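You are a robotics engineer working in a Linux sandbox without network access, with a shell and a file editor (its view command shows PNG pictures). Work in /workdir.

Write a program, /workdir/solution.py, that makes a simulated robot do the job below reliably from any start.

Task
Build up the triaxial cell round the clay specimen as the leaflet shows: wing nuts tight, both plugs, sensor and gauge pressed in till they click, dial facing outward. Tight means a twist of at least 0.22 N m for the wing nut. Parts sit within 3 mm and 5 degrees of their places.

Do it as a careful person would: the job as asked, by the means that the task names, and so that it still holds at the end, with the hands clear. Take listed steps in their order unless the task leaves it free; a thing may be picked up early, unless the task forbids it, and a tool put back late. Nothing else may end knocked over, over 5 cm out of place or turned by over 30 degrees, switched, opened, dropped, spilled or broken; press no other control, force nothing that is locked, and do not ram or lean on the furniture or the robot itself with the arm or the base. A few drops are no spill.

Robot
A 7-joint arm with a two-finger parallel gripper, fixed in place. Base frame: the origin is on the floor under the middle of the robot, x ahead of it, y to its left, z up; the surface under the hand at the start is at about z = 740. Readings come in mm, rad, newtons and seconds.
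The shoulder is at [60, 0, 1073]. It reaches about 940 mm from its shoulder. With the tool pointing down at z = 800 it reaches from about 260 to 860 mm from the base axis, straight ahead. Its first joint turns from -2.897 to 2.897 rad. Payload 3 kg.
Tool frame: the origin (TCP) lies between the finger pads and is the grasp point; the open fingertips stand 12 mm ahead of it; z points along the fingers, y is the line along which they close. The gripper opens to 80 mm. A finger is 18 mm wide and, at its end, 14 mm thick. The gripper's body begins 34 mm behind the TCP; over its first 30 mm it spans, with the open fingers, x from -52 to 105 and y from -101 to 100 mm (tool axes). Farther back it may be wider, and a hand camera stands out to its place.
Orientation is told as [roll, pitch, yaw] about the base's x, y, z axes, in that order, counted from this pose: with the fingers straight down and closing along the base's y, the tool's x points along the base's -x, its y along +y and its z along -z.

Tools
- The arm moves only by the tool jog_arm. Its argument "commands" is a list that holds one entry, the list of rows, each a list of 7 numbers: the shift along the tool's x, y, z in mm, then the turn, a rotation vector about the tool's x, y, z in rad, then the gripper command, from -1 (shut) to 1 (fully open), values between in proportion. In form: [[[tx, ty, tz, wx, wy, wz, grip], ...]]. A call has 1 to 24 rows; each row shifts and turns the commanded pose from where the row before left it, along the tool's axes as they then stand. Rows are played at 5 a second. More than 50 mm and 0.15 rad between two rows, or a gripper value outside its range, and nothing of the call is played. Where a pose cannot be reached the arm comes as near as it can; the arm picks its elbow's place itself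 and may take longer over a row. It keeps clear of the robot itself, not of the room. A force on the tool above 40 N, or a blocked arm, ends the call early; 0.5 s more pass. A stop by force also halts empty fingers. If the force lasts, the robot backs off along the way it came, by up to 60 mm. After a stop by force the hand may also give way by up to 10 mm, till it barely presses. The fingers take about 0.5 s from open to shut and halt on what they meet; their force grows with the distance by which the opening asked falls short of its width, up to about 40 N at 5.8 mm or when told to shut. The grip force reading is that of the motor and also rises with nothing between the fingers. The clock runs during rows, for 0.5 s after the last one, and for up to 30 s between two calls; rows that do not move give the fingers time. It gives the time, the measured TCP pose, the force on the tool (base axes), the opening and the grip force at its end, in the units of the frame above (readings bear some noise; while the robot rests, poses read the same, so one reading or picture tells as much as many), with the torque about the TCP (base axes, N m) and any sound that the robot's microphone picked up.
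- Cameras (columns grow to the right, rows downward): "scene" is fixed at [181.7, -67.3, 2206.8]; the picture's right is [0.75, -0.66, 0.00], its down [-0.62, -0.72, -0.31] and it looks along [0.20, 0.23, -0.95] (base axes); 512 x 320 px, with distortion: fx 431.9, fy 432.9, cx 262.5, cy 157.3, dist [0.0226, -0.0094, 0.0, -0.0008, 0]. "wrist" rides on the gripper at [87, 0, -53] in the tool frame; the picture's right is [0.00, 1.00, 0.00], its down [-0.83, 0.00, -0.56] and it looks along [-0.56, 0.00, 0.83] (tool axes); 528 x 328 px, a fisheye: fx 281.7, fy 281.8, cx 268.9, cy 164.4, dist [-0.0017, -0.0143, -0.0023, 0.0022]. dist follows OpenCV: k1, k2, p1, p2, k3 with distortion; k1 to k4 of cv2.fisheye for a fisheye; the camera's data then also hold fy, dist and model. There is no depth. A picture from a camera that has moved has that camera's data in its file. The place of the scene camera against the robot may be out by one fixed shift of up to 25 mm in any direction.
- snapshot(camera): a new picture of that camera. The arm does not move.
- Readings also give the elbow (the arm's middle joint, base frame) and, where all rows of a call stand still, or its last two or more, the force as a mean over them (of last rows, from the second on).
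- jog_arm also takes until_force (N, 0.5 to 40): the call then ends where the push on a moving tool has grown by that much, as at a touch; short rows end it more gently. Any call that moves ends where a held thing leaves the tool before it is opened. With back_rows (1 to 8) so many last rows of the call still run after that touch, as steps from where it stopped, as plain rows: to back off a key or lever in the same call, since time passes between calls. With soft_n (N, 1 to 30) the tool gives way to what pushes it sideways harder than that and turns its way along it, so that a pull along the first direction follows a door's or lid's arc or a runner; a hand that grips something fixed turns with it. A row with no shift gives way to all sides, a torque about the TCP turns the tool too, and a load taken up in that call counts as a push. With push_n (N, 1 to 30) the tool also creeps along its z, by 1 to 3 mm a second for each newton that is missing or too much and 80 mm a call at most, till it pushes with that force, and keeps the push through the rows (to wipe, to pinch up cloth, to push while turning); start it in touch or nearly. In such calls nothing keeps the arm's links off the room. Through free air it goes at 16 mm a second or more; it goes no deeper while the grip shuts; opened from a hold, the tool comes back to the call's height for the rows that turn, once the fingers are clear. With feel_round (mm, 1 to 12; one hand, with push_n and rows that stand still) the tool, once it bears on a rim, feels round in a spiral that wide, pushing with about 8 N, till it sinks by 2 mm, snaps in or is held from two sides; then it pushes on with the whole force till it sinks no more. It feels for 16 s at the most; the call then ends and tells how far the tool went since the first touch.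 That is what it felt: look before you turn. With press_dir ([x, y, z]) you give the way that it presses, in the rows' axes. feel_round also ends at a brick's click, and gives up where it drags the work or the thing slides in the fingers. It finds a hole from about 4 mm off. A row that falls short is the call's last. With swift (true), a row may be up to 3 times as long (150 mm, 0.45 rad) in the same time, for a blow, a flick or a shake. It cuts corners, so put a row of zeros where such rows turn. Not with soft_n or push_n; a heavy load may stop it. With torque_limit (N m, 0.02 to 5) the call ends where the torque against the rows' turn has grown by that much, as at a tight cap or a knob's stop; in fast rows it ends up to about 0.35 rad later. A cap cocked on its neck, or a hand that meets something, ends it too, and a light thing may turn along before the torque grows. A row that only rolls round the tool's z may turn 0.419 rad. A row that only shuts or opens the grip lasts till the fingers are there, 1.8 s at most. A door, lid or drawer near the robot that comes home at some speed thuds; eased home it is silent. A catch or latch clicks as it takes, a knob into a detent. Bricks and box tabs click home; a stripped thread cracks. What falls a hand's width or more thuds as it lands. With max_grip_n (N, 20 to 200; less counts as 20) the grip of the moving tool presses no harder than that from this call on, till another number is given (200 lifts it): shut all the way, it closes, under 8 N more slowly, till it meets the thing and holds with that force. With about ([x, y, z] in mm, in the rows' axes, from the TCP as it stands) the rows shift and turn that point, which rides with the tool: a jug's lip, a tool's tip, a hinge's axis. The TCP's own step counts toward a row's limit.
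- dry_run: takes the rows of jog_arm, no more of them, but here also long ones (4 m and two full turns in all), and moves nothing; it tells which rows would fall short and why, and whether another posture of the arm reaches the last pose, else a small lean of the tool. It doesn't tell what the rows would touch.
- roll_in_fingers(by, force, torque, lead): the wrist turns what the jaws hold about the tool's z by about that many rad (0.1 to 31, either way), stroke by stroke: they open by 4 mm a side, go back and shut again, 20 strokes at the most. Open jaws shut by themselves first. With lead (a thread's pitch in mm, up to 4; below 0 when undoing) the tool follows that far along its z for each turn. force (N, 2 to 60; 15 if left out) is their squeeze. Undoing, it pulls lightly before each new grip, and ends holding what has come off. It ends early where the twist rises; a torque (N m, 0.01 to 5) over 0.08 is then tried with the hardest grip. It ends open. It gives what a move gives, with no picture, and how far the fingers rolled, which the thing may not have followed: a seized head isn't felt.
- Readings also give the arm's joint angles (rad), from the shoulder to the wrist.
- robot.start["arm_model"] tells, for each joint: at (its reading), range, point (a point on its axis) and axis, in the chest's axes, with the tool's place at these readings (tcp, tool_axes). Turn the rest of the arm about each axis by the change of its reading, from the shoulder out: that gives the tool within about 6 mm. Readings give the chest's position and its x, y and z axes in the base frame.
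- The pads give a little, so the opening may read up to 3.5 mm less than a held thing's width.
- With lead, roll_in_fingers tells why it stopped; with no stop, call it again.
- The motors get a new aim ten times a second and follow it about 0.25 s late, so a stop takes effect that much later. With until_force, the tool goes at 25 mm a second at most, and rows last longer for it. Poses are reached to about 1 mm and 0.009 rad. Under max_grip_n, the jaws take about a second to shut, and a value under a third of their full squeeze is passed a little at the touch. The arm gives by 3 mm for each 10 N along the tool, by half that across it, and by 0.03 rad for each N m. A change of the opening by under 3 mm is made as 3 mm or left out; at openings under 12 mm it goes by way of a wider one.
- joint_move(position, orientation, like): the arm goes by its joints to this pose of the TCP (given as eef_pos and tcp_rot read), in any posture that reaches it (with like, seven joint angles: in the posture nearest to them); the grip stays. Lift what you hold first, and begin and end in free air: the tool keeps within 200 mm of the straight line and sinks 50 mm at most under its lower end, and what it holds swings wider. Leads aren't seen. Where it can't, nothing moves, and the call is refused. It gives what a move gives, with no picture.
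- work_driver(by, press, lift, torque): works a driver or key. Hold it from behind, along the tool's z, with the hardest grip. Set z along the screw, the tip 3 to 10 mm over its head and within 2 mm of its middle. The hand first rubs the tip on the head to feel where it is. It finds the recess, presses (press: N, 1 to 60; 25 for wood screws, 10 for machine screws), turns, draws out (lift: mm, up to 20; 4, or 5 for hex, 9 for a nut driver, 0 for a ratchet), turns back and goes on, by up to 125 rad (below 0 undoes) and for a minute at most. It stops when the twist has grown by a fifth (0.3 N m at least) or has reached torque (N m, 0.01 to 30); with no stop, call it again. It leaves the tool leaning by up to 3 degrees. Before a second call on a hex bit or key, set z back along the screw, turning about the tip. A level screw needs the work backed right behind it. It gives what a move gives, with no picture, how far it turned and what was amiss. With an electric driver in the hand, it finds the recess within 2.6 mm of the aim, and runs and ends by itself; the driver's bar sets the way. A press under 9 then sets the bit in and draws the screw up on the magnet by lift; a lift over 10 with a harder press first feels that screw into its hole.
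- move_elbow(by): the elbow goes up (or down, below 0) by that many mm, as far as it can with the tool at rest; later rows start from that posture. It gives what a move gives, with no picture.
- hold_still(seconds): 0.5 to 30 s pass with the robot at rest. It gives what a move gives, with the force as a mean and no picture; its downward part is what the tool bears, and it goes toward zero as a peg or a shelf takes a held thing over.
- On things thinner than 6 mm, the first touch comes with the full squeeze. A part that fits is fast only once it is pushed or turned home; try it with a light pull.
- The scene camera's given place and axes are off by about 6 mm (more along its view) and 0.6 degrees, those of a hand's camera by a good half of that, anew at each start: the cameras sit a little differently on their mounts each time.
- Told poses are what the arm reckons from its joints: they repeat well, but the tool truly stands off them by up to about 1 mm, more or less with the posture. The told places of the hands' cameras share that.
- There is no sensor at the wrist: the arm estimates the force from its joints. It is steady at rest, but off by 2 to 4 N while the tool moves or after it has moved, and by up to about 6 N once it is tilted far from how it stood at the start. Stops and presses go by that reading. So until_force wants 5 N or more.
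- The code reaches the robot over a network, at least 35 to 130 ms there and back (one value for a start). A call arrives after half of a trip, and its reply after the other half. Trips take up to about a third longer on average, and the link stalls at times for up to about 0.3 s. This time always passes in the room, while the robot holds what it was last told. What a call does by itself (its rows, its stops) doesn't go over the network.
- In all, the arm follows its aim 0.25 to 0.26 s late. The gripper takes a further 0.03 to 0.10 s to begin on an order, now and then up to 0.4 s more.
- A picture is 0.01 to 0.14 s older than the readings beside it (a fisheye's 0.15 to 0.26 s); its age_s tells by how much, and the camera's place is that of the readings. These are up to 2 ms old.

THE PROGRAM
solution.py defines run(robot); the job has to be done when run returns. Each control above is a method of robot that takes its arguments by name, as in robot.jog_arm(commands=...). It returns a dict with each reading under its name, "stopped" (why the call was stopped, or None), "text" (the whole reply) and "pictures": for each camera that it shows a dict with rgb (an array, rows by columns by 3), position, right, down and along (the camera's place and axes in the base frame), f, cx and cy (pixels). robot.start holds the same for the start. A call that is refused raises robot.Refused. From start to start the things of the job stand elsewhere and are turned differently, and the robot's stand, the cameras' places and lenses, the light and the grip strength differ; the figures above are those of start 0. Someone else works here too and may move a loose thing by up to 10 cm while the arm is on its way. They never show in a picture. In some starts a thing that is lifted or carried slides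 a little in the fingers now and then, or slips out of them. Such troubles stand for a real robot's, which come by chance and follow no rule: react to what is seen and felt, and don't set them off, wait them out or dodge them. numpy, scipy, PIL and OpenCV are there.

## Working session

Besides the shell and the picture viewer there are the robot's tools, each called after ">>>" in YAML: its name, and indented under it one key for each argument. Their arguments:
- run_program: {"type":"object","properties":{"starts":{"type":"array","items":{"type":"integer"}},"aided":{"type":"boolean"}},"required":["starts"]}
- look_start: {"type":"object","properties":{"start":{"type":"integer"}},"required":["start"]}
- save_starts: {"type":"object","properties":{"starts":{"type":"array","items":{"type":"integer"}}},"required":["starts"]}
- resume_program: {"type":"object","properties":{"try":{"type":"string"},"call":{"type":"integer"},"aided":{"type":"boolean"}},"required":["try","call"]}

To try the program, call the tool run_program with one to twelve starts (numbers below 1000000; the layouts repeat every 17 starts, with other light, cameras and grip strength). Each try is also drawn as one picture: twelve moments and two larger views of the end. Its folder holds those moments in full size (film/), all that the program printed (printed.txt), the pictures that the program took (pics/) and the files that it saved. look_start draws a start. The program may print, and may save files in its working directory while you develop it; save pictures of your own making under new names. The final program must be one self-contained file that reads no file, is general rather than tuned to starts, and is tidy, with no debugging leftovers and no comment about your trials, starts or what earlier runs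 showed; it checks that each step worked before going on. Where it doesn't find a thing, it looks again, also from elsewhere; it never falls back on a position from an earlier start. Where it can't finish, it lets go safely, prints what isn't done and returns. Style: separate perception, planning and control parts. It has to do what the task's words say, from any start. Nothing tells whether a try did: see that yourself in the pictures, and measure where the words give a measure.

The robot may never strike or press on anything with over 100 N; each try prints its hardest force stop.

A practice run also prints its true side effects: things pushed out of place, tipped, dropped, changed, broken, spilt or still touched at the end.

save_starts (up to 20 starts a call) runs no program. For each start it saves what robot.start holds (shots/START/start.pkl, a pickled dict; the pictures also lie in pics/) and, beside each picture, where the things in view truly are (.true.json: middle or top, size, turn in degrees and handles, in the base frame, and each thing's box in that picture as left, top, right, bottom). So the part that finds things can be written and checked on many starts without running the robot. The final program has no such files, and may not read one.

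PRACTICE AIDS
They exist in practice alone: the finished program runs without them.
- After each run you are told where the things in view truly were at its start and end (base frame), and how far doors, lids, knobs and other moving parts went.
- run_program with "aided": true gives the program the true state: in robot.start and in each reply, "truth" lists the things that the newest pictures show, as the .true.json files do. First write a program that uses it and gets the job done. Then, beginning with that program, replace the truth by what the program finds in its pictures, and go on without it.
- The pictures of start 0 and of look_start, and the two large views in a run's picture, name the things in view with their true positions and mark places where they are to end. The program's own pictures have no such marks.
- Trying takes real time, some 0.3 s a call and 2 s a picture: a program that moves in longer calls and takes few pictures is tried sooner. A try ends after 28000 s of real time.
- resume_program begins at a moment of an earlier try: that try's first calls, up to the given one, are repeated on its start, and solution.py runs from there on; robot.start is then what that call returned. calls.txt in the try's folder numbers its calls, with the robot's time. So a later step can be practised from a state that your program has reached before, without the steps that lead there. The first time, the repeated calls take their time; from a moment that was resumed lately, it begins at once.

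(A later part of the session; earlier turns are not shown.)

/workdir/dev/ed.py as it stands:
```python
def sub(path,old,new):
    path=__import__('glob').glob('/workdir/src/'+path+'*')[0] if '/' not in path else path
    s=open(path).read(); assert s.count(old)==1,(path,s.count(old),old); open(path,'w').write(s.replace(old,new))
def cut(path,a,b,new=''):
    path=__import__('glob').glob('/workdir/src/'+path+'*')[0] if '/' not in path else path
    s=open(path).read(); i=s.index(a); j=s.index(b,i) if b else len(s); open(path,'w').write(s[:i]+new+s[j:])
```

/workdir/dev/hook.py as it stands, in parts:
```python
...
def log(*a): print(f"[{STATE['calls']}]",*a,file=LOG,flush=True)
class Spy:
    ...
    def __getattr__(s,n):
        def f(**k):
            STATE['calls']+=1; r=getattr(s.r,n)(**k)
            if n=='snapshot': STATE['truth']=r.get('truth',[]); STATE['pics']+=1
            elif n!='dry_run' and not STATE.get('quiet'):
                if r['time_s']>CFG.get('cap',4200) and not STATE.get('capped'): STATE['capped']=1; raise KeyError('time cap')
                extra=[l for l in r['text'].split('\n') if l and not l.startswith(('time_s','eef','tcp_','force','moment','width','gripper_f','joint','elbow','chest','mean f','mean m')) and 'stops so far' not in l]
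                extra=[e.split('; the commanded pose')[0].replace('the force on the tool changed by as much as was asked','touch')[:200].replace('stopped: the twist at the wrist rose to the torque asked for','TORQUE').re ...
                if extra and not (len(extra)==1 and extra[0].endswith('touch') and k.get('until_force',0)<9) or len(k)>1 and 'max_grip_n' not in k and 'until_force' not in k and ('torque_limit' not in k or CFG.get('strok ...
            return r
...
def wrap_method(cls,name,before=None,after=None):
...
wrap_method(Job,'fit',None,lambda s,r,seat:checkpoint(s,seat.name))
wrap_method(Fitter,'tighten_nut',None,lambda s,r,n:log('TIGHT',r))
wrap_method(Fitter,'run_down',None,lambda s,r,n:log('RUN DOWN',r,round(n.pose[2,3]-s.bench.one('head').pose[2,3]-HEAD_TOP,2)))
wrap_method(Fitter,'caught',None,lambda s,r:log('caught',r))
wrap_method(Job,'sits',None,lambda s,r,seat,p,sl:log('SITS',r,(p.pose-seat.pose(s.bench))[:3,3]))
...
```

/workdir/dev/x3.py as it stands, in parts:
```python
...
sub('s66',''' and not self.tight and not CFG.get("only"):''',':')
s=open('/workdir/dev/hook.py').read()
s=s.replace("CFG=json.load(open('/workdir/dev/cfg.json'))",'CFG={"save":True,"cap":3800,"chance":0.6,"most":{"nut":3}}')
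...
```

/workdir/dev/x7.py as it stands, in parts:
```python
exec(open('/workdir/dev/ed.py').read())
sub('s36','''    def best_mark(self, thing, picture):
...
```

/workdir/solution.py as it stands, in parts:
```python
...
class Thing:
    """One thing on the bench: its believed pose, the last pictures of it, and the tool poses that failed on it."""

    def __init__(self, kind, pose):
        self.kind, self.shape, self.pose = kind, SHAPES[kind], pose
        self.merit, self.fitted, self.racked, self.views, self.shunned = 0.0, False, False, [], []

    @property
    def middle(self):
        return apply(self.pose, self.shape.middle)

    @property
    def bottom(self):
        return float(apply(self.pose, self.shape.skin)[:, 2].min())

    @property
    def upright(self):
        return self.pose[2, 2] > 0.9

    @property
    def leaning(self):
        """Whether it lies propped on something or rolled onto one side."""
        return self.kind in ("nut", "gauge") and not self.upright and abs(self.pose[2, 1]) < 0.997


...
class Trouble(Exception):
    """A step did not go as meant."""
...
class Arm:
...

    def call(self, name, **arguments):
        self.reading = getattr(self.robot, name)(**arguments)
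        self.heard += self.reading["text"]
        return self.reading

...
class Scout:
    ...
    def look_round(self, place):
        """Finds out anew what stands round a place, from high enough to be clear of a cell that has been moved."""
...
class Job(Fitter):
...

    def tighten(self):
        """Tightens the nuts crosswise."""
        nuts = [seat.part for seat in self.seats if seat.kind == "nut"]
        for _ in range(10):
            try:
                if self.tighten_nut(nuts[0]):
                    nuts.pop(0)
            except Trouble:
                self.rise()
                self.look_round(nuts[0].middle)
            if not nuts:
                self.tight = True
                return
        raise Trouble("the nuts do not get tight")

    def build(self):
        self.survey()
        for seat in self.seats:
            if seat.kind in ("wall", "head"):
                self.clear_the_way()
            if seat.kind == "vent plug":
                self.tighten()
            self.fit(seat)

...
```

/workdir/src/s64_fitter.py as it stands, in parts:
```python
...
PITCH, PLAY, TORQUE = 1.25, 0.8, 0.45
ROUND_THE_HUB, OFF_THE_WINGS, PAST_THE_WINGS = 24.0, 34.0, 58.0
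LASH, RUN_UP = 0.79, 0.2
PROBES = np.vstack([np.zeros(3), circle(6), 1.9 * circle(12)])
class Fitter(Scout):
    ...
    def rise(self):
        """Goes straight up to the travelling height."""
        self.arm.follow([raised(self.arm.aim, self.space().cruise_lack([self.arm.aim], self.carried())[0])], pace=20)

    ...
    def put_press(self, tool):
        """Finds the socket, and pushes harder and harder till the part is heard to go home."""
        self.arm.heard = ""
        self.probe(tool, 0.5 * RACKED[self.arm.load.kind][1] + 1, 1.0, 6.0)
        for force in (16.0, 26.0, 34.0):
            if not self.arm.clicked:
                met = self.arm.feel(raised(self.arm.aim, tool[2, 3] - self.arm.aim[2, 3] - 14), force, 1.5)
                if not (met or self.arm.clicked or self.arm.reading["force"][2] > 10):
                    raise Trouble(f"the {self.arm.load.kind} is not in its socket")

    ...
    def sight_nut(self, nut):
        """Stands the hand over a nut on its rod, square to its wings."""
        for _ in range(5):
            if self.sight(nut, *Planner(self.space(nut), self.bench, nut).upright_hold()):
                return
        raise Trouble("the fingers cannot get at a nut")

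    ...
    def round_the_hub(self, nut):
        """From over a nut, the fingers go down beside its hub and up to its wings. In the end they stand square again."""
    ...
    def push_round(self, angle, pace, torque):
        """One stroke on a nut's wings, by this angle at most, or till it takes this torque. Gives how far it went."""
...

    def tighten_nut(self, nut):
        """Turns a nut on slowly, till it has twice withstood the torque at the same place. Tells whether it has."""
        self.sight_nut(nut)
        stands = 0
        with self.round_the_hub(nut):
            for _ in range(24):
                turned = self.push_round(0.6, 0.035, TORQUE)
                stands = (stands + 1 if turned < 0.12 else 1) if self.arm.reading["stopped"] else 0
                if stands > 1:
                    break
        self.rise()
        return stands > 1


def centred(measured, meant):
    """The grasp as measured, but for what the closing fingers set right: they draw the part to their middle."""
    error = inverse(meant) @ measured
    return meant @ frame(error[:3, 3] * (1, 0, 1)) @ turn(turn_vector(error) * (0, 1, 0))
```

```bash
cd /workdir; sed -n 236,270p runs/039_start80/log.txt | cut -c1-170; head -3 runs/039_start80/calls.txt | cut -c1-300; awk -F'[ \t]+' '$1>=848 && $1<=1002' runs/039_start80/calls.txt | cut -c1-150 | head -20; ls runs/039_start80 | grep -v -E "^(look|cp)"
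```

```text
[847] CHECKPOINT wing nut 4 t 1372.1 cpu 212
[852] confirm nut 0.3 moved [ 0.6 -0.9  0. ] 0.055 TB [ 0.6 -0.3  0. ] t0 y-94
[856] confirm nut 0.38 moved [ 0.1  0.1 -0. ] 0.003 TB [ 0.5 -0.5  0. ] t0 y-94
[860] L -0.3 [-0.2 -0.2]
[883]    jog_ torque_limit=0.45 [596.7 -72.3 940.4] F [-0.9, -0.5, 1.1] M 0.03 yaw 0.812 w 24.3 ['stopped in row 19: the held thing left the tool']
[885]    jog_ torque_limit=0.45 [596.7 -72.2 940.5] F [-0.6, -1.1, 0.1] M 0.29 yaw 0.722 w 21.9 ['stopped in row 11: the torque grew by the amount asked']
[887] TIGHT True
[892] confirm nut 0.26 moved [ 0.9 -0.4  0. ] 2.92 TB [-0.1 -0.2  0.5] t0 y-24
[897] confirm nut 0.42 moved [-0. -0.  0.] 0.004 TB [-0.1 -0.2  0.5] t0 y-24
[900] confirm nut 0.43 moved [ 0.1 -0.   0. ] 0.015 TB [-0.2 -0.2  0.5] t0 y-24
[904] L -0.8 [0.  0.4]
[911]    jog_ torque_limit=0.45 [ 493.6 -180.7  939.7] F [-1.3, -1.0, -0.6] M 0.27 yaw 0.393 w 24.1 ['stopped in row 24: the torque grew by the amount asked']
[915]    jog_ torque_limit=0.45 [ 493.9 -180.5  939.7] F [-1.0, -1.6, 0.6] M -0.07 yaw -0.326 w 24.3 ['stopped in row 11: the held thing left the tool']
[917]    jog_ torque_limit=0.45 [ 494.  -180.5  939.7] F [-1.6, -0.8, 0.7] M 0.08 yaw -0.48 w 24.1 ['stopped in row 12: the held thing left the tool']
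[919]    jog_ torque_limit=0.45 [ 494.1 -180.5  939.7] F [-0.3, -1.3, 0.0] M 0.42 yaw -0.622 w 21.8 ['stopped in row 12: the held thing left the tool']
[921]    jog_ torque_limit=0.45 [ 494.4 -180.5  939.7] F [-1.5, -1.6, 2.7] M 0.11 yaw -0.761 w 21.8 ['stopped in row 12: the held thing left the tool']
[923]    jog_ torque_limit=0.45 [ 494.  -180.5  939.7] F [-1.0, -0.8, 0.4] M 0.17 yaw -0.866 w 23.8 ['stopped in row 11: the held thing left the tool']
[925] TIGHT True
[930] confirm nut 0.37 moved [ 0.6 -0.1  0. ] 0.064 TB [-0.1 -0.3  0.3] t0 y14
[933] confirm nut 0.54 moved [-0.1  0.1  0. ] 0.003 TB [-0.  -0.4  0.3] t0 y14
[938] L -0.1 [ 0.4 -0.1]
[957]    jog_ torque_limit=0.45 [490.6 -74.8 940.3] F [-0.9, -0.9, 0.0] M -0.02 yaw 1.086 w 24.8 ['stopped in row 11: the torque grew by the amount asked']
[959]    jog_ torque_limit=0.45 [490.5 -74.7 940.5] F [1.6, -1.5, 0.0] M 0.65 yaw 0.939 w 20.8 ['stopped in row 13: the torque grew by the amount asked']
[961]    jog_ torque_limit=0.45 [490.6 -74.6 940.6] F [-1.2, -1.1, 2.5] M 0.33 yaw 0.828 w 24.4 ['stopped in row 12: the torque grew by the amount asked']
[963] TIGHT True
[968] confirm nut 0.29 moved [ 0.9 -0.1  0. ] 0.047 TB [ 0.1 -0.6  0.3] t0 y-123
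[971] confirm nut 0.45 moved [-0. -0.  0.] 0.002 TB [ 0.1 -0.6  0.3] t0 y-123
[975] L -0.0 [-0.   0.2]
[994]    jog_ torque_limit=0.45 [ 599.9 -177.9  940.3] F [-1.1, -0.4, -0.3] M 0.2 yaw 1.885 w 22.3 ['stopped in row 10: the torque grew by the amount asked']
[996]    jog_ torque_limit=0.45 [ 599.9 -178.   940.4] F [-2.0, -0.1, 1.2] M 0.21 yaw 1.738 w 22.1 ['stopped in row 12: the held thing left the tool']
[998]    jog_ torque_limit=0.45 [ 599.9 -178.1  940.5] F [-2.5, -0.7, 1.6] M 0.28 yaw 1.614 w 22.5 ['stopped in row 12: the held thing left the tool']
[1000]    jog_ torque_limit=0.45 [ 599.7 -177.9  940.7] F [-1.6, -1.8, 0.6] M 0.25 yaw 1.53 w 22.3 ['stopped in row 11: the torque grew by the amount asked']
[1002] TIGHT True
[1002] CHECKPOINT tight t 1747.6 cpu 216
[1002] PICK vent plug [ 401.  -353.7  748. ] cost 29 tilt 50 40 -> press head w 16.0 True 27.0
1 0.1 s dry_run
2 3.9 s jog_arm
3 5.0 s hold_still
848 1374.0 s jog_arm
849 1374.2 s dry_run
850 1376.3 s jog_arm
851 1377.4 s hold_still
852 1377.5 s snapshot
853 1378.8 s jog_arm
854 1380.0 s jog_arm
855 1381.1 s hold_still
856 1381.1 s snapshot
857 1382.2 s jog_arm
858 1383.7 s jog_arm
859 1384.9 s jog_arm
860 1387.1 s jog_arm
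861 1388.2 s jog_arm
862 1389.4 s jog_arm
863 1396.0 s jog_arm
864 1397.0 s jog_arm
865 1402.5 s jog_arm
866 1403.7 s jog_arm
867 1409.3 s jog_arm
calls.txt
film
film.png
log.txt
pics
printed.txt
solution.py
```

```bash
cd /workdir; grep -l crack runs/*/log.txt | head; for f in $(grep -l "does not go in" runs/039*/log.txt); do echo $f; n=$(grep -n "does not go in" $f | head -1 | cut -d: -f1); sed -n "$((n-30)),$((n+3))p" $f | sed "s/  */ /g; s/\[ /[/g" | awk '{ if ($2=="L") printf " | L%s %s%s", $3,$4,$5; else printf "\n%s", $0 } END {print ""}' | cut -c1-600; done
```

```text
runs/039_start70/log.txt

[1093] confirm vent plug 0.4 moved [-1. -4.5 -0. ] 0.01 TB [1. 0.4 0. ] t90 y-90
[1093] picked False 79.7
[1093] PICK vent plug [614. -139.4 748. ] cost 16 tilt 50 40 -> press head w 16.0 True 27.0
[1098] confirm vent plug 0.71 moved [0.1 0. -0. ] 0.008 TB [0.9 0.3 0. ] t90 y-90
[1101] confirm vent plug 0.71 moved [0. 0.2 -0. ] 0.001 TB [0.8 0.1 0. ] t90 y-90 | L-0.3 [-0.30.7]
[1107] picked True 14.6
[1112] in hand vent plug TB [-0.2 -0.2 0.4] t1 y-77
[1112] confirm head 0.5 moved [0.1 0.5 -0. ] 0.003 TB [-0.6 -0.4 -0.3] t0 y-41
[1115] in hand vent plug TB [0. -0.5 1.3] t1 y-77
[1115] confirm head 0.87 moved [-0. 0. -0.] 0.0 TB [-0.6 -0.4 -0.3] t0 y-41 | L6.8 [0.4-0.3] | L7.0 [-0.3-0.7] | L6.8 [-0.2-0.4] | L6.7 [0.5-0.4] | L7.0 [0.2-0.2] | L6.8 [-0.2-0. | L6.9 [-0.30.4] | L7.4 [-0.4-0.2] | L7.6 [-0.-0.3] | L7.6 [0.5-0.4] | L7.2 [0.2-0.7] | L7.7 [-0.1-0.3] | L7.4 [-0.1-0.2] | L7.6 [0.2-0.2] | L7.4 [0.2-0.5] | L7.5 [0.4-0.4] | L7.4 [-0.20. | L7.3 [0.4-0.5] | L7.3 [-0.1-0.7]
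[1172] TROUBLE place the vent plug does not go in
[1172] PUT BACK
[1178] in hand vent plug TB [1.7 -0.2 0.1] t92 y-85
[1181] in hand vent plug TB [1.7 0.3 0.6] t92 y-85
runs/039_start80/log.txt

[1002] TIGHT True
[1002] CHECKPOINT tight t 1747.6 cpu 216
[1002] PICK vent plug [401. -353.7 748. ] cost 29 tilt 50 40 -> press head w 16.0 True 27.0
[1007] confirm vent plug 0.4 moved [-0.4 0.1 0. ] 0.027 TB [0. 0.6 -0. ] t90 y-76
[1010] confirm vent plug 0.71 moved [0.3 -0.1 0. ] 0.004 TB [-0.2 0.7 -0. ] t90 y-76 | L0.0 [0.2-0.5]
[1016] picked True 14.7
[1021] in hand vent plug TB [-0.1 -0.9 0.7] t0 y-120
[1021] confirm head 0.4 moved [0.8 0.5 0. ] 0.002 TB [-0.1 -1.2 0.1] t0 y1
[1024] in hand vent plug TB [0.2 -0.5 0. ] t0 y-120
[1024] confirm head 0.69 moved [0. 0. 0.] 0.0 TB [-0.1 -1.2 0.1] t0 y1 | L8.2 [0.5-0.3] | L7.8 [-0.3-0.3] | L8.1 [0.3-0.3] | L7.1 [0.2-0.4] | L7.9 [-0.1-0.5] | L7.8 [-0.20.1] | L8.0 [-0.20.4] | L8.7 [0.10.3] | L8.3 [-0.5-0.4] | L8.0 [0.-1.] | L8.6 [-0.4-0.2] | L8.5 [0.60. | L8.5 [0.40.3] | L8.5 [-0.10.3] | L8.2 [0.2-0.3] | L8.5 [-0.30.2] | L8.4 [-0.10. | L8.4 [0.3-0.1] | L8.4 [0.3-0.1]
[1081] TROUBLE place the vent plug does not go in
[1081] PUT BACK
[1087] in hand vent plug TB [-0.7 0.3 0.1] t92 y145
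[1090] in hand vent plug TB [-0.1 0.2 0.6] t92 y148
runs/039_start83/log.txt

[1143] SITS True [-0. -0. 0.]
[1143] CHECKPOINT red plug t 1902.9 cpu 226
[1143] PICK gauge [817.7 -17.3 751. ] cost 36 tilt 30 64 -> slide rack w 50.0 True 61.0
[1148] confirm gauge 0.29 moved [-0.9 0.5 -0. ] 0.02 TB [-0.5 -1.4 0. ] t90 y-172
[1151] confirm gauge 0.41 moved [0.3 -0.1 -0. ] 0.006 TB [-0.5 -1.2 0. ] t90 y-172 | L-0.5 [-0.2-0.
[1158] picked True 49.0
[1162] in hand gauge TB [0. 0.2 -0.4] t0 y-137
[1162] confirm rack 0.32 moved [-0.4 0.6 -0. ] 0.004 
[1165] in hand gauge SLID [0. 0. 0.] -0.0 nominal TB [-0.2 -0.4 -0.4] t0 y-137 fit TB [-1.7 -1.8 -0.5] t0 y-137
[1165] confirm rack 0.48 moved [-0.2 0.1 -0. ] 0.0  | L11.8 [-0.0.] | L11.4 [0.50.2] | L11.7 [0.30. | L11.6 [-0.30.5] | L11.8 [-0.20.3] | L11.8 [0.2-0.2] | L11.8 [0.30.1] | L11.4 [0.10.3] | L11.3 [0.-0.3] | L11.5 [0.20.2] | L11.6 [-0.0.3] | L11.7 [-0.-0.1] | L11.7 [0.3-0.2] | L11.7 [-0.10.2] | L11.7 [0.10.2] | L12.0 [0.50.1] | L11.7 [-0.6-0.2] | L11.7 [0.0.5] | L11.6 [0.3-0.1]
[1222] TROUBLE place the gauge does not go in
[1222] PUT BACK
[1227] in hand gauge SLID [0. -0. 0.] 0.0 nominal TB [-1.5 -1.1 0.1] t90 y179 fit TB [0.8 -1. 0.1] t90 y179
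[1230] in hand gauge SLID [0. -0. 1.6] 0.0 nominal TB [-0. -1.1 -0.1] t90 y-175 fit TB [0.2 -0.4 1.3] t90 y-175
```

```bash
cd /workdir
python3 - <<'E'
exec(open('/workdir/dev/ed.py').read())
cut('s64','    def tighten_nut(self, nut):','def centred(','''    def tighten_nut(self, nut):
        """Turns a nut on slowly, till it has twice withstood the torque without giving. Gives how far it went."""
        self.sight_nut(nut)
        strokes, stands = [], 0
        with self.round_the_hub(nut):
            while stands < 2 and len(strokes) < 30:
                strokes.append(self.push_round(0.6, 0.035, TORQUE))
                stands = stands + self.arm.twisted if strokes[-1] < STANDS_FAST else 0
        self.rise()
        if stands < 2:
            raise Trouble("a nut does not get tight")
        return sum(strokes)


''')
sub('s64','LASH, RUN_UP = 0.79, 0.2','LASH, RUN_UP, STANDS_FAST = 0.79, 0.2, 0.05')
sub('s64','+ 1, 1.0, 6.0)','+ 1, 1.0, 10.0)')
sub('s60','''    def call(self, name''','''    @property
    def twisted(self):
        """Whether the last call ended because it met the torque that it was given as a limit."""
        return "torque grew" in self.reading["text"]

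    def call(self, name''')
cut('s66','    def tighten(self):','    def build(self):','''    def tighten(self):
        """Tightens the nuts crosswise. One may ease the others, so it goes round till none of them goes on."""
        nuts, steady = [seat.part for seat in self.seats if seat.kind == "nut"], 0
        for _ in range(24):
            try:
                steady = steady + 1 if self.tighten_nut(nuts[0]) < 2 * RUN_UP else 1
                nuts.append(nuts.pop(0))
            except Trouble:
                steady = 0
                self.rise()
                self.look_round(nuts[0].middle)
            if steady == len(nuts):
                self.tight = True
                return
        raise Trouble("the nuts do not get tight")

''')
E
cat dev/ed.py; sed -n '/def tighten_nut/,/def centred/p' src/s64_fitter.py
sed -i "s/log('TIGHT',r)/log('TIGHT',round(r,2))/" dev/hook.py
python3 - <<'E'
s=open('/workdir/dev/hook.py').read()
s=s.replace("wrap_method(Fitter,'caught'","wrap_method(Fitter,'push_round',None,lambda s,r,a,p,t:p<0.1 and s.arm.reading['stopped'] and log('L',round(r,2),'T' if s.arm.twisted else 'x',s.arm.reading['moment'][2]))\nwrap_method(Fitter,'caught'")
s=s.replace("if extra and not (len(extra)==1","if extra and not k.get('torque_limit')==TORQUE and not (len(extra)==1")
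open('/workdir/dev/hook.py','w').write(s)
E
python3 dev/build.py dev/hook.py; python3 -m pyflakes solution.py 2>/dev/null | head; wc -l solution.py
```

```text
def sub(path,old,new):
    path=__import__('glob').glob('/workdir/src/'+path+'*')[0] if '/' not in path else path
    s=open(path).read(); assert s.count(old)==1,(path,s.count(old),old); open(path,'w').write(s.replace(old,new))
def cut(path,a,b,new=''):
    path=__import__('glob').glob('/workdir/src/'+path+'*')[0] if '/' not in path else path
    s=open(path).read(); i=s.index(a); j=s.index(b,i) if b else len(s); open(path,'w').write(s[:i]+new+s[j:])
    def tighten_nut(self, nut):
        """Turns a nut on slowly, till it has twice withstood the torque without giving. Gives how far it went."""
        self.sight_nut(nut)
        strokes, stands = [], 0
        with self.round_the_hub(nut):
            while stands < 2 and len(strokes) < 30:
                strokes.append(self.push_round(0.6, 0.035, TORQUE))
                stands = stands + self.arm.twisted if strokes[-1] < STANDS_FAST else 0
        self.rise()
        if stands < 2:
            raise Trouble("a nut does not get tight")
        return sum(strokes)


def centred(measured, meant):
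2870 solution.py
```

>>> run_program:
  starts: [86,88,90,91,92,95,97,99,101]
  aided: true

```text
start 86: the program ran to its end; ended at 2495 s after 1512 calls; force stops 0; side effects: none; picture: runs/041_start86/film.png
truly, at the start (base frame, mm): cell base middle [585.0, 388.0, 837.0], turned -46.0 degrees; red sealing ring middle [256.0, 430.0, 759.0], turned -46.0 degrees; porous disc middle [141.0, 500.0, 760.0], turned -46.0 degrees; clay specimen middle [799.0, 8.0, 778.0], turned 127.0 degrees; porous disc middle [193.0, 549.0, 760.0], turned -46.0 degrees; brass loading cap middle [599.0, 140.0, 750.0], turned -41.0 degrees; clear cell wall middle [415.0, 505.0, 812.0], turned -53.0 degrees; blue cell head middle [446.0, 680.0, 763.0], turned -140.0 degrees; loading ram middle [834.0, -61.0, 778.0], turned -92.0 degrees; wing nut middle [554.0, 88.0, 749.0], turned 138.0 degrees; wing nut middle [899.0, -44.0, 749.0], turned 83.0 degrees; wing nut middle [703.0, -10.0, 749.0], turned -159.0 degrees; wing nut middle [521.0, 222.0, 749.0], turned -115.0 degrees; yellow vent plug middle [734.0, -57.0, 748.0], turned 26.0 degrees; blue pressure sensor middle [699.0, 291.0, 751.0], turned 81.0 degrees; pressure gauge middle [462.0, 234.0, 751.0], turned -177.0 degrees
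truly, at the end (base frame, mm): cell base middle [585.0, 388.0, 837.0], turned -46.0 degrees; red sealing ring middle [603.0, 406.0, 764.0], turned -93.0 degrees; clear cell wall middle [605.0, 406.0, 839.0], turned -85.0 degrees; blue cell head middle [604.0, 406.0, 929.0], turned -47.0 degrees; loading ram middle [603.0, 406.0, 947.0], turned -14.0 degrees; wing nut middle [605.0, 481.0, 936.0], turned -134.0 degrees; wing nut middle [602.0, 331.0, 936.0], turned -146.0 degrees; wing nut middle [529.0, 408.0, 936.0], turned 61.0 degrees; wing nut middle [678.0, 404.0, 936.0], turned -6.0 degrees; yellow vent plug middle [577.0, 381.0, 929.0], turned -134.0 degrees; blue pressure sensor middle [482.0, 366.0, 798.0], turned 113.0 degrees; pressure gauge middle [520.0, 326.0, 806.0], turned -46.0 degrees; red blanking plug middle [557.0, 286.0, 785.0], turned -33.0 degrees; ribbed parts board middle [218.0, 470.0, 748.0], turned -46.0 degrees; ball holder middle [670.0, 111.0, 748.0], turned -45.0 degrees
609  nut is not where it was; 1353 the arm did not arrive; undone [] calls 1512 pics 186 cpu 345 mb 337 t 2494.6

start 88: the program ran to its end; ended at 2416 s after 1392 calls; force stops 0; side effects: none; picture: runs/041_start88/film.png
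truly, at the start (base frame, mm): cell base middle [523.0, 482.0, 837.0], turned -44.0 degrees; red sealing ring middle [300.0, 516.0, 759.0], turned -32.0 degrees; porous disc middle [171.0, 555.0, 760.0], turned -32.0 degrees; clay specimen middle [862.0, 227.0, 778.0], turned -120.0 degrees; porous disc middle [210.0, 616.0, 760.0], turned -32.0 degrees; brass loading cap middle [804.0, 275.0, 750.0], turned -85.0 degrees; steel ball middle [568.0, 82.0, 747.0], turned -145.0 degrees; clear cell wall middle [425.0, 668.0, 812.0], turned 14.0 degrees; blue cell head middle [246.0, 832.0, 763.0], turned -106.0 degrees; loading ram middle [391.0, 388.0, 778.0], turned -5.0 degrees; wing nut middle [426.0, 332.0, 749.0], turned -93.0 degrees; wing nut middle [524.0, 183.0, 749.0], turned 29.0 degrees; wing nut middle [742.0, 72.0, 749.0], turned -49.0 degrees; wing nut middle [513.0, 271.0, 749.0], turned -130.0 degrees; yellow vent plug middle [695.0, 19.0, 748.0], turned 137.0 degrees; blue pressure sensor middle [619.0, 117.0, 751.0], turned -132.0 degrees
truly, at the end (base frame, mm): cell base middle [523.0, 482.0, 837.0], turned -45.0 degrees; red sealing ring middle [540.0, 501.0, 764.0], turned -48.0 degrees; clear cell wall middle [542.0, 502.0, 839.0], turned 0.0 degrees; blue cell head middle [541.0, 501.0, 929.0], turned -45.0 degrees; loading ram middle [541.0, 501.0, 947.0], turned 27.0 degrees; wing nut middle [466.0, 500.0, 936.0], turned 48.0 degrees; wing nut middle [616.0, 501.0, 936.0], turned 129.0 degrees; wing nut middle [542.0, 426.0, 936.0], turned -172.0 degrees; wing nut middle [540.0, 576.0, 936.0], turned -177.0 degrees; yellow vent plug middle [515.0, 475.0, 929.0], turned -138.0 degrees; blue pressure sensor middle [421.0, 457.0, 798.0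], turned 135.0 degrees; pressure gauge middle [460.0, 418.0, 806.0], turned -45.0 degrees; red blanking plug middle [499.0, 380.0, 785.0], turned -35.0 degrees; ribbed parts board middle [254.0, 546.0, 748.0], turned -32.0 degrees; ball holder middle [634.0, 217.0, 748.0], turned -45.0 degrees
undone [] calls 1392 pics 166 cpu 265 mb 337 t 2415.8

start 90: the program ran to its end; ended at 3031 s after 1657 calls; force stops 0; side effects: none; picture: runs/041_start90/film.png
truly, at the start (base frame, mm): cell base middle [564.0, 379.0, 837.0], turned -47.0 degrees; red sealing ring middle [294.0, 409.0, 759.0], turned -41.0 degrees; porous disc middle [173.0, 468.0, 760.0], turned -41.0 degrees; clay specimen middle [718.0, -42.0, 778.0], turned 5.0 degrees; porous disc middle [220.0, 522.0, 760.0], turned -41.0 degrees; brass loading cap middle [897.0, 126.0, 750.0], turned -97.0 degrees; steel ball middle [459.0, 166.0, 747.0], turned 160.0 degrees; clear cell wall middle [469.0, 611.0, 812.0], turned -132.0 degrees; blue cell head middle [250.0, 699.0, 763.0], turned 162.0 degrees; loading ram middle [731.0, 316.0, 778.0], turned -88.0 degrees; wing nut middle [797.0, -78.0, 749.0], turned -64.0 degrees; wing nut middle [389.0, 276.0, 749.0], turned 43.0 degrees; wing nut middle [442.0, 244.0, 749.0], turned 4.0 degrees; wing nut middle [896.0, -26.0, 749.0], turned -100.0 degrees; yellow vent plug middle [658.0, 164.0, 748.0], turned 22.0 degrees; blue pressure sensor middle [673.0, -88.0, 751.0], turned -149.0 degrees
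truly, at the end (base frame, mm): cell base middle [564.0, 378.0, 837.0], turned -47.0 degrees; red sealing ring middle [583.0, 396.0, 764.0], turned -74.0 degrees; clear cell wall middle [584.0, 396.0, 839.0], turned -149.0 degrees; blue cell head middle [584.0, 396.0, 929.0], turned -48.0 degrees; loading ram middle [584.0, 396.0, 947.0], turned 44.0 degrees; wing nut middle [658.0, 393.0, 936.0], turned -134.0 degrees; wing nut middle [580.0, 321.0, 936.0], turned 100.0 degrees; wing nut middle [586.0, 471.0, 936.0], turned -75.0 degrees; wing nut middle [508.0, 399.0, 936.0], turned -32.0 degrees; yellow vent plug middle [557.0, 371.0, 929.0], turned -139.0 degrees; blue pressure sensor middle [461.0, 358.0, 798.0], turned 137.0 degrees; pressure gauge middle [498.0, 318.0, 806.0], turned -47.0 degrees; red blanking plug middle [535.0, 277.0, 785.0], turned -92.0 degrees; ribbed parts board middle [253.0, 445.0, 748.0], turned -41.0 degrees; ball holder middle [670.0, 111.0, 748.0], turned -45.0 degrees; drilled parts block middle [753.0, 152.0, 752.0], turned -45.0 degrees
372 ipped out of the fingers; 452 ipped out of the fingers; 498 ipped out of the fingers; 544 gers did not get the nut; 640 ipped out of the fingers; 1598 there is no way there; undone [] calls 1657 pics 228 cpu 654 mb 337 t 3030.9

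start 91: the program ran to its end; ended at 2436 s after 1446 calls; force stops 0; side effects: none; picture: runs/041_start91/film.png
truly, at the start (base frame, mm): cell base middle [476.0, 348.0, 837.0], turned -36.0 degrees; red sealing ring middle [275.0, 462.0, 759.0], turned -46.0 degrees; porous disc middle [158.0, 530.0, 760.0], turned -46.0 degrees; clay specimen middle [655.0, -35.0, 778.0], turned 66.0 degrees; porous disc middle [209.0, 580.0, 760.0], turned -46.0 degrees; brass loading cap middle [493.0, 113.0, 750.0], turned 43.0 degrees; steel ball middle [596.0, 97.0, 747.0], turned -91.0 degrees; clear cell wall middle [446.0, 595.0, 812.0], turned 98.0 degrees; blue cell head middle [301.0, 705.0, 763.0], turned -65.0 degrees; loading ram middle [608.0, 23.0, 778.0], turned 94.0 degrees; wing nut middle [726.0, -104.0, 749.0], turned -117.0 degrees; wing nut middle [839.0, -34.0, 749.0], turned 116.0 degrees; wing nut middle [788.0, -170.0, 749.0], turned -91.0 degrees; wing nut middle [669.0, 255.0, 749.0], turned -69.0 degrees; yellow vent plug middle [678.0, 66.0, 748.0], turned 105.0 degrees; blue pressure sensor middle [791.0, -116.0, 751.0], turned -130.0 degrees
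truly, at the end (base frame, mm): cell base middle [475.0, 349.0, 837.0], turned -36.0 degrees; red sealing ring middle [491.0, 370.0, 764.0], turned -67.0 degrees; clear cell wall middle [491.0, 371.0, 839.0], turned 92.0 degrees; blue cell head middle [491.0, 370.0, 929.0], turned -36.0 degrees; loading ram middle [491.0, 370.0, 947.0], turned 131.0 degrees; wing nut middle [417.0, 358.0, 936.0], turned -23.0 degrees; wing nut middle [502.0, 296.0, 936.0], turned -81.0 degrees; wing nut middle [479.0, 444.0, 936.0], turned -86.0 degrees; wing nut middle [565.0, 381.0, 936.0], turned 40.0 degrees; yellow vent plug middle [469.0, 340.0, 929.0], turned -58.0 degrees; blue pressure sensor middle [378.0, 308.0, 798.0], turned 145.0 degrees; pressure gauge middle [422.0, 276.0, 806.0], turned -36.0 degrees; red blanking plug middle [467.0, 243.0, 785.0], turned -80.0 degrees; ribbed parts board middle [236.0, 501.0, 748.0], turned -46.0 degrees
undone [] calls 1446 pics 170 cpu 297 mb 337 t 2436.4

start 92: the program ran to its end; ended at 2913 s after 1710 calls; force stops 1, the hardest at 40 N; side effects: none; picture: runs/041_start92/film.png
truly, at the start (base frame, mm): cell base middle [404.0, 307.0, 837.0], turned 149.0 degrees; red sealing ring middle [184.0, 473.0, 759.0], turned -44.0 degrees; porous disc middle [66.0, 538.0, 760.0], turned -44.0 degrees; clay specimen middle [696.0, -92.0, 778.0], turned 138.0 degrees; porous disc middle [116.0, 590.0, 760.0], turned -44.0 degrees; brass loading cap middle [573.0, 383.0, 750.0], turned 159.0 degrees; clear cell wall middle [347.0, 559.0, 812.0], turned -70.0 degrees; blue cell head middle [403.0, 738.0, 763.0], turned 125.0 degrees; loading ram middle [644.0, 459.0, 778.0], turned -43.0 degrees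; wing nut middle [695.0, 311.0, 749.0], turned -136.0 degrees; wing nut middle [516.0, 75.0, 749.0], turned 42.0 degrees; wing nut middle [634.0, 68.0, 749.0], turned 45.0 degrees; wing nut middle [587.0, 32.0, 749.0], turned 120.0 degrees; yellow vent plug middle [860.0, 42.0, 748.0], turned -131.0 degrees; blue pressure sensor middle [838.0, 89.0, 751.0], turned -139.0 degrees; pressure gauge middle [723.0, 16.0, 751.0], turned -90.0 degrees
truly, at the end (base frame, mm): cell base middle [404.0, 307.0, 837.0], turned 149.0 degrees; red sealing ring middle [390.0, 285.0, 764.0], turned -151.0 degrees; porous disc middle [391.0, 285.0, 793.0], turned -165.0 degrees; clay specimen middle [391.0, 285.0, 835.0], turned 122.0 degrees; clear cell wall middle [391.0, 284.0, 839.0], turned 157.0 degrees; blue cell head middle [390.0, 284.0, 929.0], turned 149.0 degrees; loading ram middle [390.0, 283.0, 947.0], turned -176.0 degrees; wing nut middle [317.0, 267.0, 936.0], turned 43.0 degrees; wing nut middle [463.0, 302.0, 936.0], turned 13.0 degrees; wing nut middle [408.0, 212.0, 936.0], turned -101.0 degrees; wing nut middle [372.0, 358.0, 936.0], turned 69.0 degrees; yellow vent plug middle [409.0, 315.0, 929.0], turned 69.0 degrees; blue pressure sensor middle [497.0, 355.0, 798.0], turned -90.0 degrees; pressure gauge middle [450.0, 384.0, 806.0], turned 149.0 degrees; red blanking plug middle [403.0, 412.0, 785.0], turned 51.0 degrees; ball holder middle [570.0, 130.0, 748.0], turned -50.0 degrees
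329 wall is not where it was; 452 gers did not get the nut; 740 ipped out of the fingers; 927 ipped out of the fingers; 1164 a nut does not get tight; 1619 ipped out of the fingers; undone [] calls 1710 pics 222 cpu 430 mb 342 t 2913.1

start 95: the program ran to its end; ended at 1071 s after 697 calls; force stops 0; side effects: none; picture: runs/041_start95/film.png
truly, at the start (base frame, mm): cell base middle [605.0, -55.0, 837.0], turned -96.0 degrees; red sealing ring middle [482.0, 247.0, 759.0], turned -88.0 degrees; porous disc middle [442.0, 376.0, 760.0], turned -88.0 degrees; clay specimen middle [620.0, -541.0, 778.0], turned 5.0 degrees; porous disc middle [514.0, 378.0, 760.0], turned -88.0 degrees; brass loading cap middle [479.0, 106.0, 750.0], turned -71.0 degrees; steel ball middle [488.0, -456.0, 747.0], turned 175.0 degrees; clear cell wall middle [637.0, 173.0, 812.0], turned 3.0 degrees; blue cell head middle [674.0, 365.0, 763.0], turned -52.0 degrees; loading ram middle [715.0, -487.0, 778.0], turned 8.0 degrees; wing nut middle [412.0, 18.0, 749.0], turned -44.0 degrees; wing nut middle [446.0, -528.0, 749.0], turned 103.0 degrees; wing nut middle [424.0, -72.0, 749.0], turned -17.0 degrees; wing nut middle [409.0, -441.0, 749.0], turned 10.0 degrees; yellow vent plug middle [571.0, -493.0, 748.0], turned -24.0 degrees; blue pressure sensor middle [360.0, -297.0, 751.0], turned 115.0 degrees
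truly, at the end (base frame, mm): cell base middle [605.0, -55.0, 837.0], turned -96.0 degrees; red sealing ring middle [631.0, -58.0, 764.0], turned -124.0 degrees; porous disc middle [631.0, -58.0, 793.0], turned -132.0 degrees; clay specimen middle [631.0, -57.0, 835.0], turned 47.0 degrees; brass loading cap middle [632.0, -57.0, 890.0], turned -91.0 degrees; steel ball middle [632.0, -57.0, 903.0], turned -146.0 degrees; clear cell wall middle [632.0, -57.0, 839.0], turned -23.0 degrees; blue cell head middle [631.0, -57.0, 929.0], turned -95.0 degrees; loading ram middle [715.0, -487.0, 778.0], turned 8.0 degrees; wing nut middle [438.0, 23.0, 749.0], turned -77.0 degrees; wing nut middle [446.0, -528.0, 749.0], turned 103.0 degrees; wing nut middle [424.0, -72.0, 749.0], turned -17.0 degrees; wing nut middle [409.0, -441.0, 749.0], turned 10.0 degrees; yellow vent plug middle [571.0, -493.0, 748.0], turned -24.0 degrees; blue pressure sensor middle [360.0, -297.0, 751.0], turned 115.0 degrees; pressure gauge middle [693.0, -287.0, 751.0], turned 162.0 degrees
186 ipped out of the fingers; 414 head is not where it was; 495 ipped out of the fingers; 533 no posture for that pose; 544 the arm cannot rise; 555 the arm cannot rise; 566 the arm cannot rise; 577 the arm cannot rise; 588 the arm cannot rise; 599 the arm cannot rise; 610 the arm cannot rise; 621 the arm cannot rise; 632 the arm cannot rise; 643 the arm cannot rise; 654 the arm cannot rise; 665 the arm cannot rise; 676 the arm cannot rise; 687 the arm cannot rise; 695 ut 1 could not be fitted; Trouble('the wing nut 1 could not be fitted')
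undone ['wing nut 1'] calls 697 pics 96 cpu 364 mb 341 t 1071.2

start 97: the program ran to its end; ended at 2386 s after 1417 calls; force stops 0; side effects: none; picture: runs/041_start97/film.png
truly, at the start (base frame, mm): cell base middle [546.0, -153.0, 837.0], turned 2.0 degrees; red sealing ring middle [348.0, 52.0, 759.0], turned -97.0 degrees; porous disc middle [327.0, 186.0, 760.0], turned -97.0 degrees; clay specimen middle [377.0, -515.0, 778.0], turned 60.0 degrees; porous disc middle [399.0, 177.0, 760.0], turned -97.0 degrees; brass loading cap middle [464.0, -675.0, 750.0], turned 131.0 degrees; clear cell wall middle [506.0, 41.0, 812.0], turned -3.0 degrees; blue cell head middle [610.0, 200.0, 763.0], turned -66.0 degrees; loading ram middle [326.0, -650.0, 778.0], turned 50.0 degrees; wing nut middle [315.0, -147.0, 749.0], turned 101.0 degrees; wing nut middle [358.0, -254.0, 749.0], turned 109.0 degrees; wing nut middle [569.0, -374.0, 749.0], turned -87.0 degrees; wing nut middle [319.0, -347.0, 749.0], turned 153.0 degrees; yellow vent plug middle [401.0, -354.0, 748.0], turned -76.0 degrees; blue pressure sensor middle [430.0, -598.0, 751.0], turned -81.0 degrees; pressure gauge middle [286.0, -479.0, 751.0], turned 55.0 degrees
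truly, at the end (base frame, mm): cell base middle [546.0, -153.0, 837.0], turned 1.0 degrees; red sealing ring middle [546.0, -127.0, 764.0], turned 100.0 degrees; clay specimen middle [546.0, -128.0, 835.0], turned -58.0 degrees; clear cell wall middle [544.0, -127.0, 839.0], turned -36.0 degrees; blue cell head middle [545.0, -127.0, 929.0], turned 2.0 degrees; loading ram middle [546.0, -127.0, 947.0], turned 22.0 degrees; wing nut middle [491.0, -75.0, 936.0], turned -93.0 degrees; wing nut middle [599.0, -179.0, 936.0], turned 151.0 degrees; wing nut middle [597.0, -73.0, 936.0], turned 134.0 degrees; wing nut middle [494.0, -181.0, 936.0], turned -130.0 degrees; yellow vent plug middle [546.0, -164.0, 929.0], turned -88.0 degrees; blue pressure sensor middle [493.0, -244.0, 798.0], turned -150.0 degrees; pressure gauge middle [548.0, -243.0, 806.0], turned 1.0 degrees; red blanking plug middle [603.0, -242.0, 785.0], turned -85.0 degrees; ball holder middle [402.0, -445.0, 748.0], turned -90.0 degrees; drilled parts block middle [490.0, -475.0, 752.0], turned -90.0 degrees
undone [] calls 1417 pics 172 cpu 262 mb 337 t 2385.7

start 99: the program ran to its end; ended at 2477 s after 1445 calls; force stops 0; side effects: none; picture: runs/041_start99/film.png
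truly, at the start (base frame, mm): cell base middle [592.0, 213.0, 837.0], turned -37.0 degrees; red sealing ring middle [320.0, 302.0, 759.0], turned -45.0 degrees; porous disc middle [203.0, 368.0, 760.0], turned -45.0 degrees; clay specimen middle [890.0, 172.0, 778.0], turned -136.0 degrees; porous disc middle [254.0, 419.0, 760.0], turned -45.0 degrees; brass loading cap middle [520.0, 49.0, 750.0], turned -96.0 degrees; steel ball middle [556.0, -28.0, 747.0], turned -38.0 degrees; clear cell wall middle [488.0, 400.0, 812.0], turned 73.0 degrees; blue cell head middle [311.0, 584.0, 763.0], turned 93.0 degrees; loading ram middle [771.0, 167.0, 778.0], turned 156.0 degrees; wing nut middle [440.0, 102.0, 749.0], turned -37.0 degrees; wing nut middle [685.0, -84.0, 749.0], turned 130.0 degrees; wing nut middle [847.0, -140.0, 749.0], turned 54.0 degrees; wing nut middle [733.0, -152.0, 749.0], turned 121.0 degrees; yellow vent plug middle [609.0, 33.0, 748.0], turned -137.0 degrees; blue pressure sensor middle [929.0, 4.0, 751.0], turned -30.0 degrees
truly, at the end (base frame, mm): cell base middle [591.0, 213.0, 837.0], turned -37.0 degrees; red sealing ring middle [608.0, 234.0, 764.0], turned -127.0 degrees; clear cell wall middle [607.0, 234.0, 839.0], turned 63.0 degrees; blue cell head middle [607.0, 234.0, 929.0], turned -37.0 degrees; loading ram middle [607.0, 234.0, 947.0], turned -180.0 degrees; wing nut middle [617.0, 159.0, 936.0], turned -85.0 degrees; wing nut middle [681.0, 244.0, 936.0], turned -153.0 degrees; wing nut middle [597.0, 308.0, 936.0], turned -98.0 degrees; wing nut middle [533.0, 223.0, 936.0], turned -20.0 degrees; yellow vent plug middle [585.0, 205.0, 929.0], turned -77.0 degrees; blue pressure sensor middle [493.0, 174.0,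 798.0], turned 163.0 degrees; pressure gauge middle [537.0, 141.0, 806.0], turned -37.0 degrees; red blanking plug middle [581.0, 108.0, 785.0], turned -75.0 degrees; ribbed parts board middle [282.0, 341.0, 748.0], turned -45.0 degrees; ball holder middle [705.0, 5.0, 748.0], turned -45.0 degrees; drilled parts block middle [788.0, 46.0, 752.0], turned -45.0 degrees
undone [] calls 1445 pics 175 cpu 274 mb 349 t 2477.2

start 101: the program ran to its end; ended at 3141 s after 1801 calls; force stops 0; side effects: none; picture: runs/041_start101/film.png
truly, at the start (base frame, mm): cell base middle [460.0, -105.0, 837.0], turned -90.0 degrees; red sealing ring middle [440.0, 82.0, 759.0], turned -102.0 degrees; porous disc middle [433.0, 216.0, 760.0], turned -102.0 degrees; clay specimen middle [421.0, -421.0, 778.0], turned 178.0 degrees; porous disc middle [503.0, 201.0, 760.0], turned -102.0 degrees; brass loading cap middle [670.0, -312.0, 750.0], turned 134.0 degrees; steel ball middle [614.0, -131.0, 747.0], turned 66.0 degrees; clear cell wall middle [671.0, 19.0, 812.0], turned -78.0 degrees; blue cell head middle [656.0, 381.0, 763.0], turned 154.0 degrees; loading ram middle [362.0, -382.0, 778.0], turned 145.0 degrees; wing nut middle [466.0, -250.0, 749.0], turned -97.0 degrees; wing nut middle [366.0, -503.0, 749.0], turned 165.0 degrees; wing nut middle [434.0, -570.0, 749.0], turned 146.0 degrees; wing nut middle [405.0, -251.0, 749.0], turned -56.0 degrees; yellow vent plug middle [408.0, -329.0, 748.0], turned -166.0 degrees; blue pressure sensor middle [512.0, -485.0, 751.0], turned -111.0 degrees
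truly, at the end (base frame, mm): cell base middle [460.0, -105.0, 837.0], turned -90.0 degrees; red sealing ring middle [486.0, -105.0, 764.0], turned -132.0 degrees; clay specimen middle [487.0, -106.0, 835.0], turned -151.0 degrees; clear cell wall middle [486.0, -105.0, 839.0], turned -141.0 degrees; blue cell head middle [487.0, -104.0, 929.0], turned -90.0 degrees; loading ram middle [487.0, -104.0, 947.0], turned -130.0 degrees; wing nut middle [433.0, -52.0, 936.0], turned -43.0 degrees; wing nut middle [539.0, -52.0, 936.0], turned -51.0 degrees; wing nut middle [433.0, -158.0, 936.0], turned -67.0 degrees; wing nut middle [539.0, -158.0, 936.0], turned -21.0 degrees; yellow vent plug middle [450.0, -104.0, 929.0], turned -166.0 degrees; blue pressure sensor middle [370.0, -50.0, 798.0], turned 70.0 degrees; pressure gauge middle [370.0, -105.0, 806.0], turned -90.0 degrees; red blanking plug middle [370.0, -160.0, 785.0], turned -104.0 degrees; ribbed parts board middle [452.0, 135.0, 748.0], turned -102.0 degrees; ball holder middle [452.0, -345.0, 748.0], turned -90.0 degrees
783 gers did not get the nut; 1110  nut is not where it was; undone [] calls 1801 pics 262 cpu 620 mb 355 t 3141.1
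```

```bash
cd /workdir; cp -r src src_ctx12; for s in 86 88 90 91 92 97 99 101; do echo "== $s"; awk '/CHECKPOINT wing nut 4/{f=1} f{print} /CHECKPOINT tight/{exit}' runs/041_start$s/log.txt | awk '{ if ($2=="L" && ($4=="T"||$4=="x")) printf "%s%s ", $3,$4; else if ($2=="TIGHT") printf "=> %s\n", $3; else if ($2=="CHECKPOINT"||$2=="TROUBLE") print $0 }' | cut -c1-260; done
```

```text
== 86
[911] CHECKPOINT wing nut 4 t 1521.8 cpu 299
0.29x 0.05T 0.09x 0.09T 0.16T 0.09T 0.11T 0.0T -0.02T => 2.65
0.27x 0.25x 0.16x 0.14x 0.14x 0.15x 0.55T 0.13x 0.1x 0.1x 0.04T 0.06T 0.1x 0.13T 0.14T 0.12T 0.1T 0.09T 0.06T 0.04T -0.02T => 2.88
0.58T 0.1x 0.03T 0.15T -0.02T 0.09T 0.03T -0.01T => 2.15
0.47x 0.11x 0.05T 0.02T 0.11T 0.09T 0.07T -0.04T 0.02T => 2.69
0.21T -0.05T -0.03T => 0.14
0.16T 0.07T -0.02T -0.03T => 0.19
0.15T 0.01T -0.03T => 0.13
[1167] CHECKPOINT tight t 1982.0 cpu 306
== 88
[878] CHECKPOINT wing nut 4 t 1476.3 cpu 232
0.57x 0.13T 0.12x 0.06T 0.18T 0.1x 0.11x 0.08T -0.01T 0.01T => 5.57
0.6x 0.12x 0.27x 0.09x 0.13x 0.09T 0.12x 0.08x 0.11x 0.05T 0.1T 0.16T 0.07x 0.08x 0.1x 0.14T 0.03T 0.04T => 4.19
0.09x 0.16T 0.14T -0.03T 0.08T 0.01T -0.03T => 4.02
0.54x 0.13x 0.04T 0.13T 0.08T 0.02T -0.0T => 4.52
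0.17T -0.01T -0.03T => 0.13
0.22T 0.06T -0.01T -0.02T => 0.26
0.21T 0.0T -0.03T => 0.19
[1147] CHECKPOINT tight t 2020.3 cpu 238
== 90
[1129] CHECKPOINT wing nut 4 t 2073.8 cpu 618
0.15T 0.12x 0.1T 0.04T -0.01T => 5.81
0.2x 0.37x 0.16x 0.14x 0.28x 0.09x 0.14x 0.12x 0.1x 0.08x 0.1x 0.08T 0.07T -0.02T -0.0T => 4.3
0.07T 0.14T -0.01T 0.02T => 4.42
0.5T 0.18T 0.04T 0.08T 0.06T -0.02T 0.0T => 4.44
0.21T -0.02T -0.02T => 0.17
0.18T -0.01T -0.03T => 0.14
0.2T -0.02T 0.01T => 0.2
[1382] CHECKPOINT tight t 2605.2 cpu 624
== 91
[902] CHECKPOINT wing nut 4 t 1479.8 cpu 269
0.35T 0.05T 0.14T 0.07T 0.01T 0.09T 0.06T -0.01T -0.02T => 5.54
0.53T 0.14x 0.28x 0.09x 0.12x 0.11x 0.12x 0.13x 0.08x 0.14x 0.22x 0.08x 0.09x 0.19x 0.12x 0.08T 0.12T 0.13T 0.11T 0.12T 0.02T -0.02T => 4.8
0.36x 0.12x 0.06T 0.15T 0.11T 0.07T 0.08T 0.01T 0.01T => 5.16
0.54x 0.05T 0.17T 0.09T 0.07T 0.0T 0.02T => 4.55
0.17T -0.01T -0.01T => 0.14
0.15T -0.0T 0.0T => 0.15
0.2T -0.04T -0.0T => 0.15
[1175] CHECKPOINT tight t 2034.7 cpu 274
== 92
[1034] CHECKPOINT wing nut 4 t 1761.2 cpu 376
0.08x 0.09x 0.06T 0.17T 0.09T 0.08T 0.06T -0.01T -0.0T => 6.61
0.43x 0.16x 0.38x 0.12x 0.12x 0.15x 0.11x 0.12x 0.16x 0.12x 0.11x 0.12x 0.15x 0.12x 0.05T 0.15x 0.08x 0.24T 0.11x 0.09x 0.06T 0.19x 0.05T 0.11x 0.1x 0.12x 0.12x 0.16x 0.09T [1164] TROUBLE tighten_nut a nut does not get tight
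0.18T 0.1T -0.02T -0.02T => 0.24
0.59x 0.14x 0.05T 0.18T 0.11T 0.07T 0.04T -0.04T => 4.74
0.56x 0.08T 0.13x 0.02T 0.12T 0.09T 0.07T 0.01T -0.04T => 4.64
0.19T -0.01T -0.02T => 0.17
0.18T -0.01T -0.02T => 0.15
0.18T -0.03T -0.02T => 0.14
[1368] CHECKPOINT tight t 2412.9 cpu 383
== 97
[880] CHECKPOINT wing nut 4 t 1464.6 cpu 232
0.13x 0.07T 0.13T 0.08T 0.01T -0.02T => 4.0
0.25x 0.16x 0.15x 0.16x 0.11x 0.15x 0.51T 0.11T 0.1x 0.05T 0.04T => 2.39
0.23x 0.08x 0.09x 0.11T 0.08T 0.02T 0.0T => 4.22
0.12T 0.14x 0.09T 0.08T -0.03T 0.03T => 4.64
0.19T -0.03T 0.0T => 0.17
0.2T 0.17T 0.03T 0.1T 0.04T 0.0T => 0.55
0.18T -0.0T 0.0T => 0.18
0.2T -0.0T -0.03T => 0.17
0.16T -0.0T -0.03T => 0.13
[1181] CHECKPOINT tight t 2027.0 cpu 240
== 99
[936] CHECKPOINT wing nut 4 t 1535.4 cpu 240
0.25x 0.11T 0.07T 0.15x 0.11T 0.09T 0.01T -0.02T => 6.75
0.24x 0.15x 0.1T 0.18x 0.16x 0.16x 0.28T 0.12x 0.09T 0.14x 0.08T 0.14x 0.13T 0.02T 0.03T => 3.83
0.11x 0.09T 0.07T 0.14x 0.03T 0.09T -0.01T 0.01T => 4.13
0.29x 0.11x 0.08T 0.13T 0.0T -0.01T => 4.81
0.21T -0.02T -0.03T => 0.16
0.2T -0.04T -0.02T => 0.14
0.15T 0.01T -0.0T => 0.15
[1194] CHECKPOINT tight t 2079.4 cpu 245
== 101
[1243] CHECKPOINT wing nut 4 t 2120.2 cpu 580
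0.3x 0.12x 0.12x 0.24x 0.14T 0.1T 0.09T 0.09T -0.04T 0.02T => 7.19
0.31x 0.17x 0.24x 0.16x 0.15x 0.25x 0.12x 0.12x 0.15x 0.13x 0.27x 0.38x 0.07T 0.09T 0.12x 0.08x 0.04T 0.11x 0.05T 0.25x 0.09x 0.03T 0.16T 0.14T 0.0T 0.0T => 4.3
0.56x 0.19T 0.04T 0.17T -0.03T 0.1T 0.05T 0.02T -0.0T => 4.71
0.53T 0.06T -0.0T 0.09T 0.12T -0.01T 0.1T -0.03T 0.05T => 5.1
0.17T -0.0T -0.01T => 0.15
0.15T -0.01T -0.02T => 0.13
0.2T -0.05T -0.02T => 0.13
[1531] CHECKPOINT tight t 2721.7 cpu 586
```

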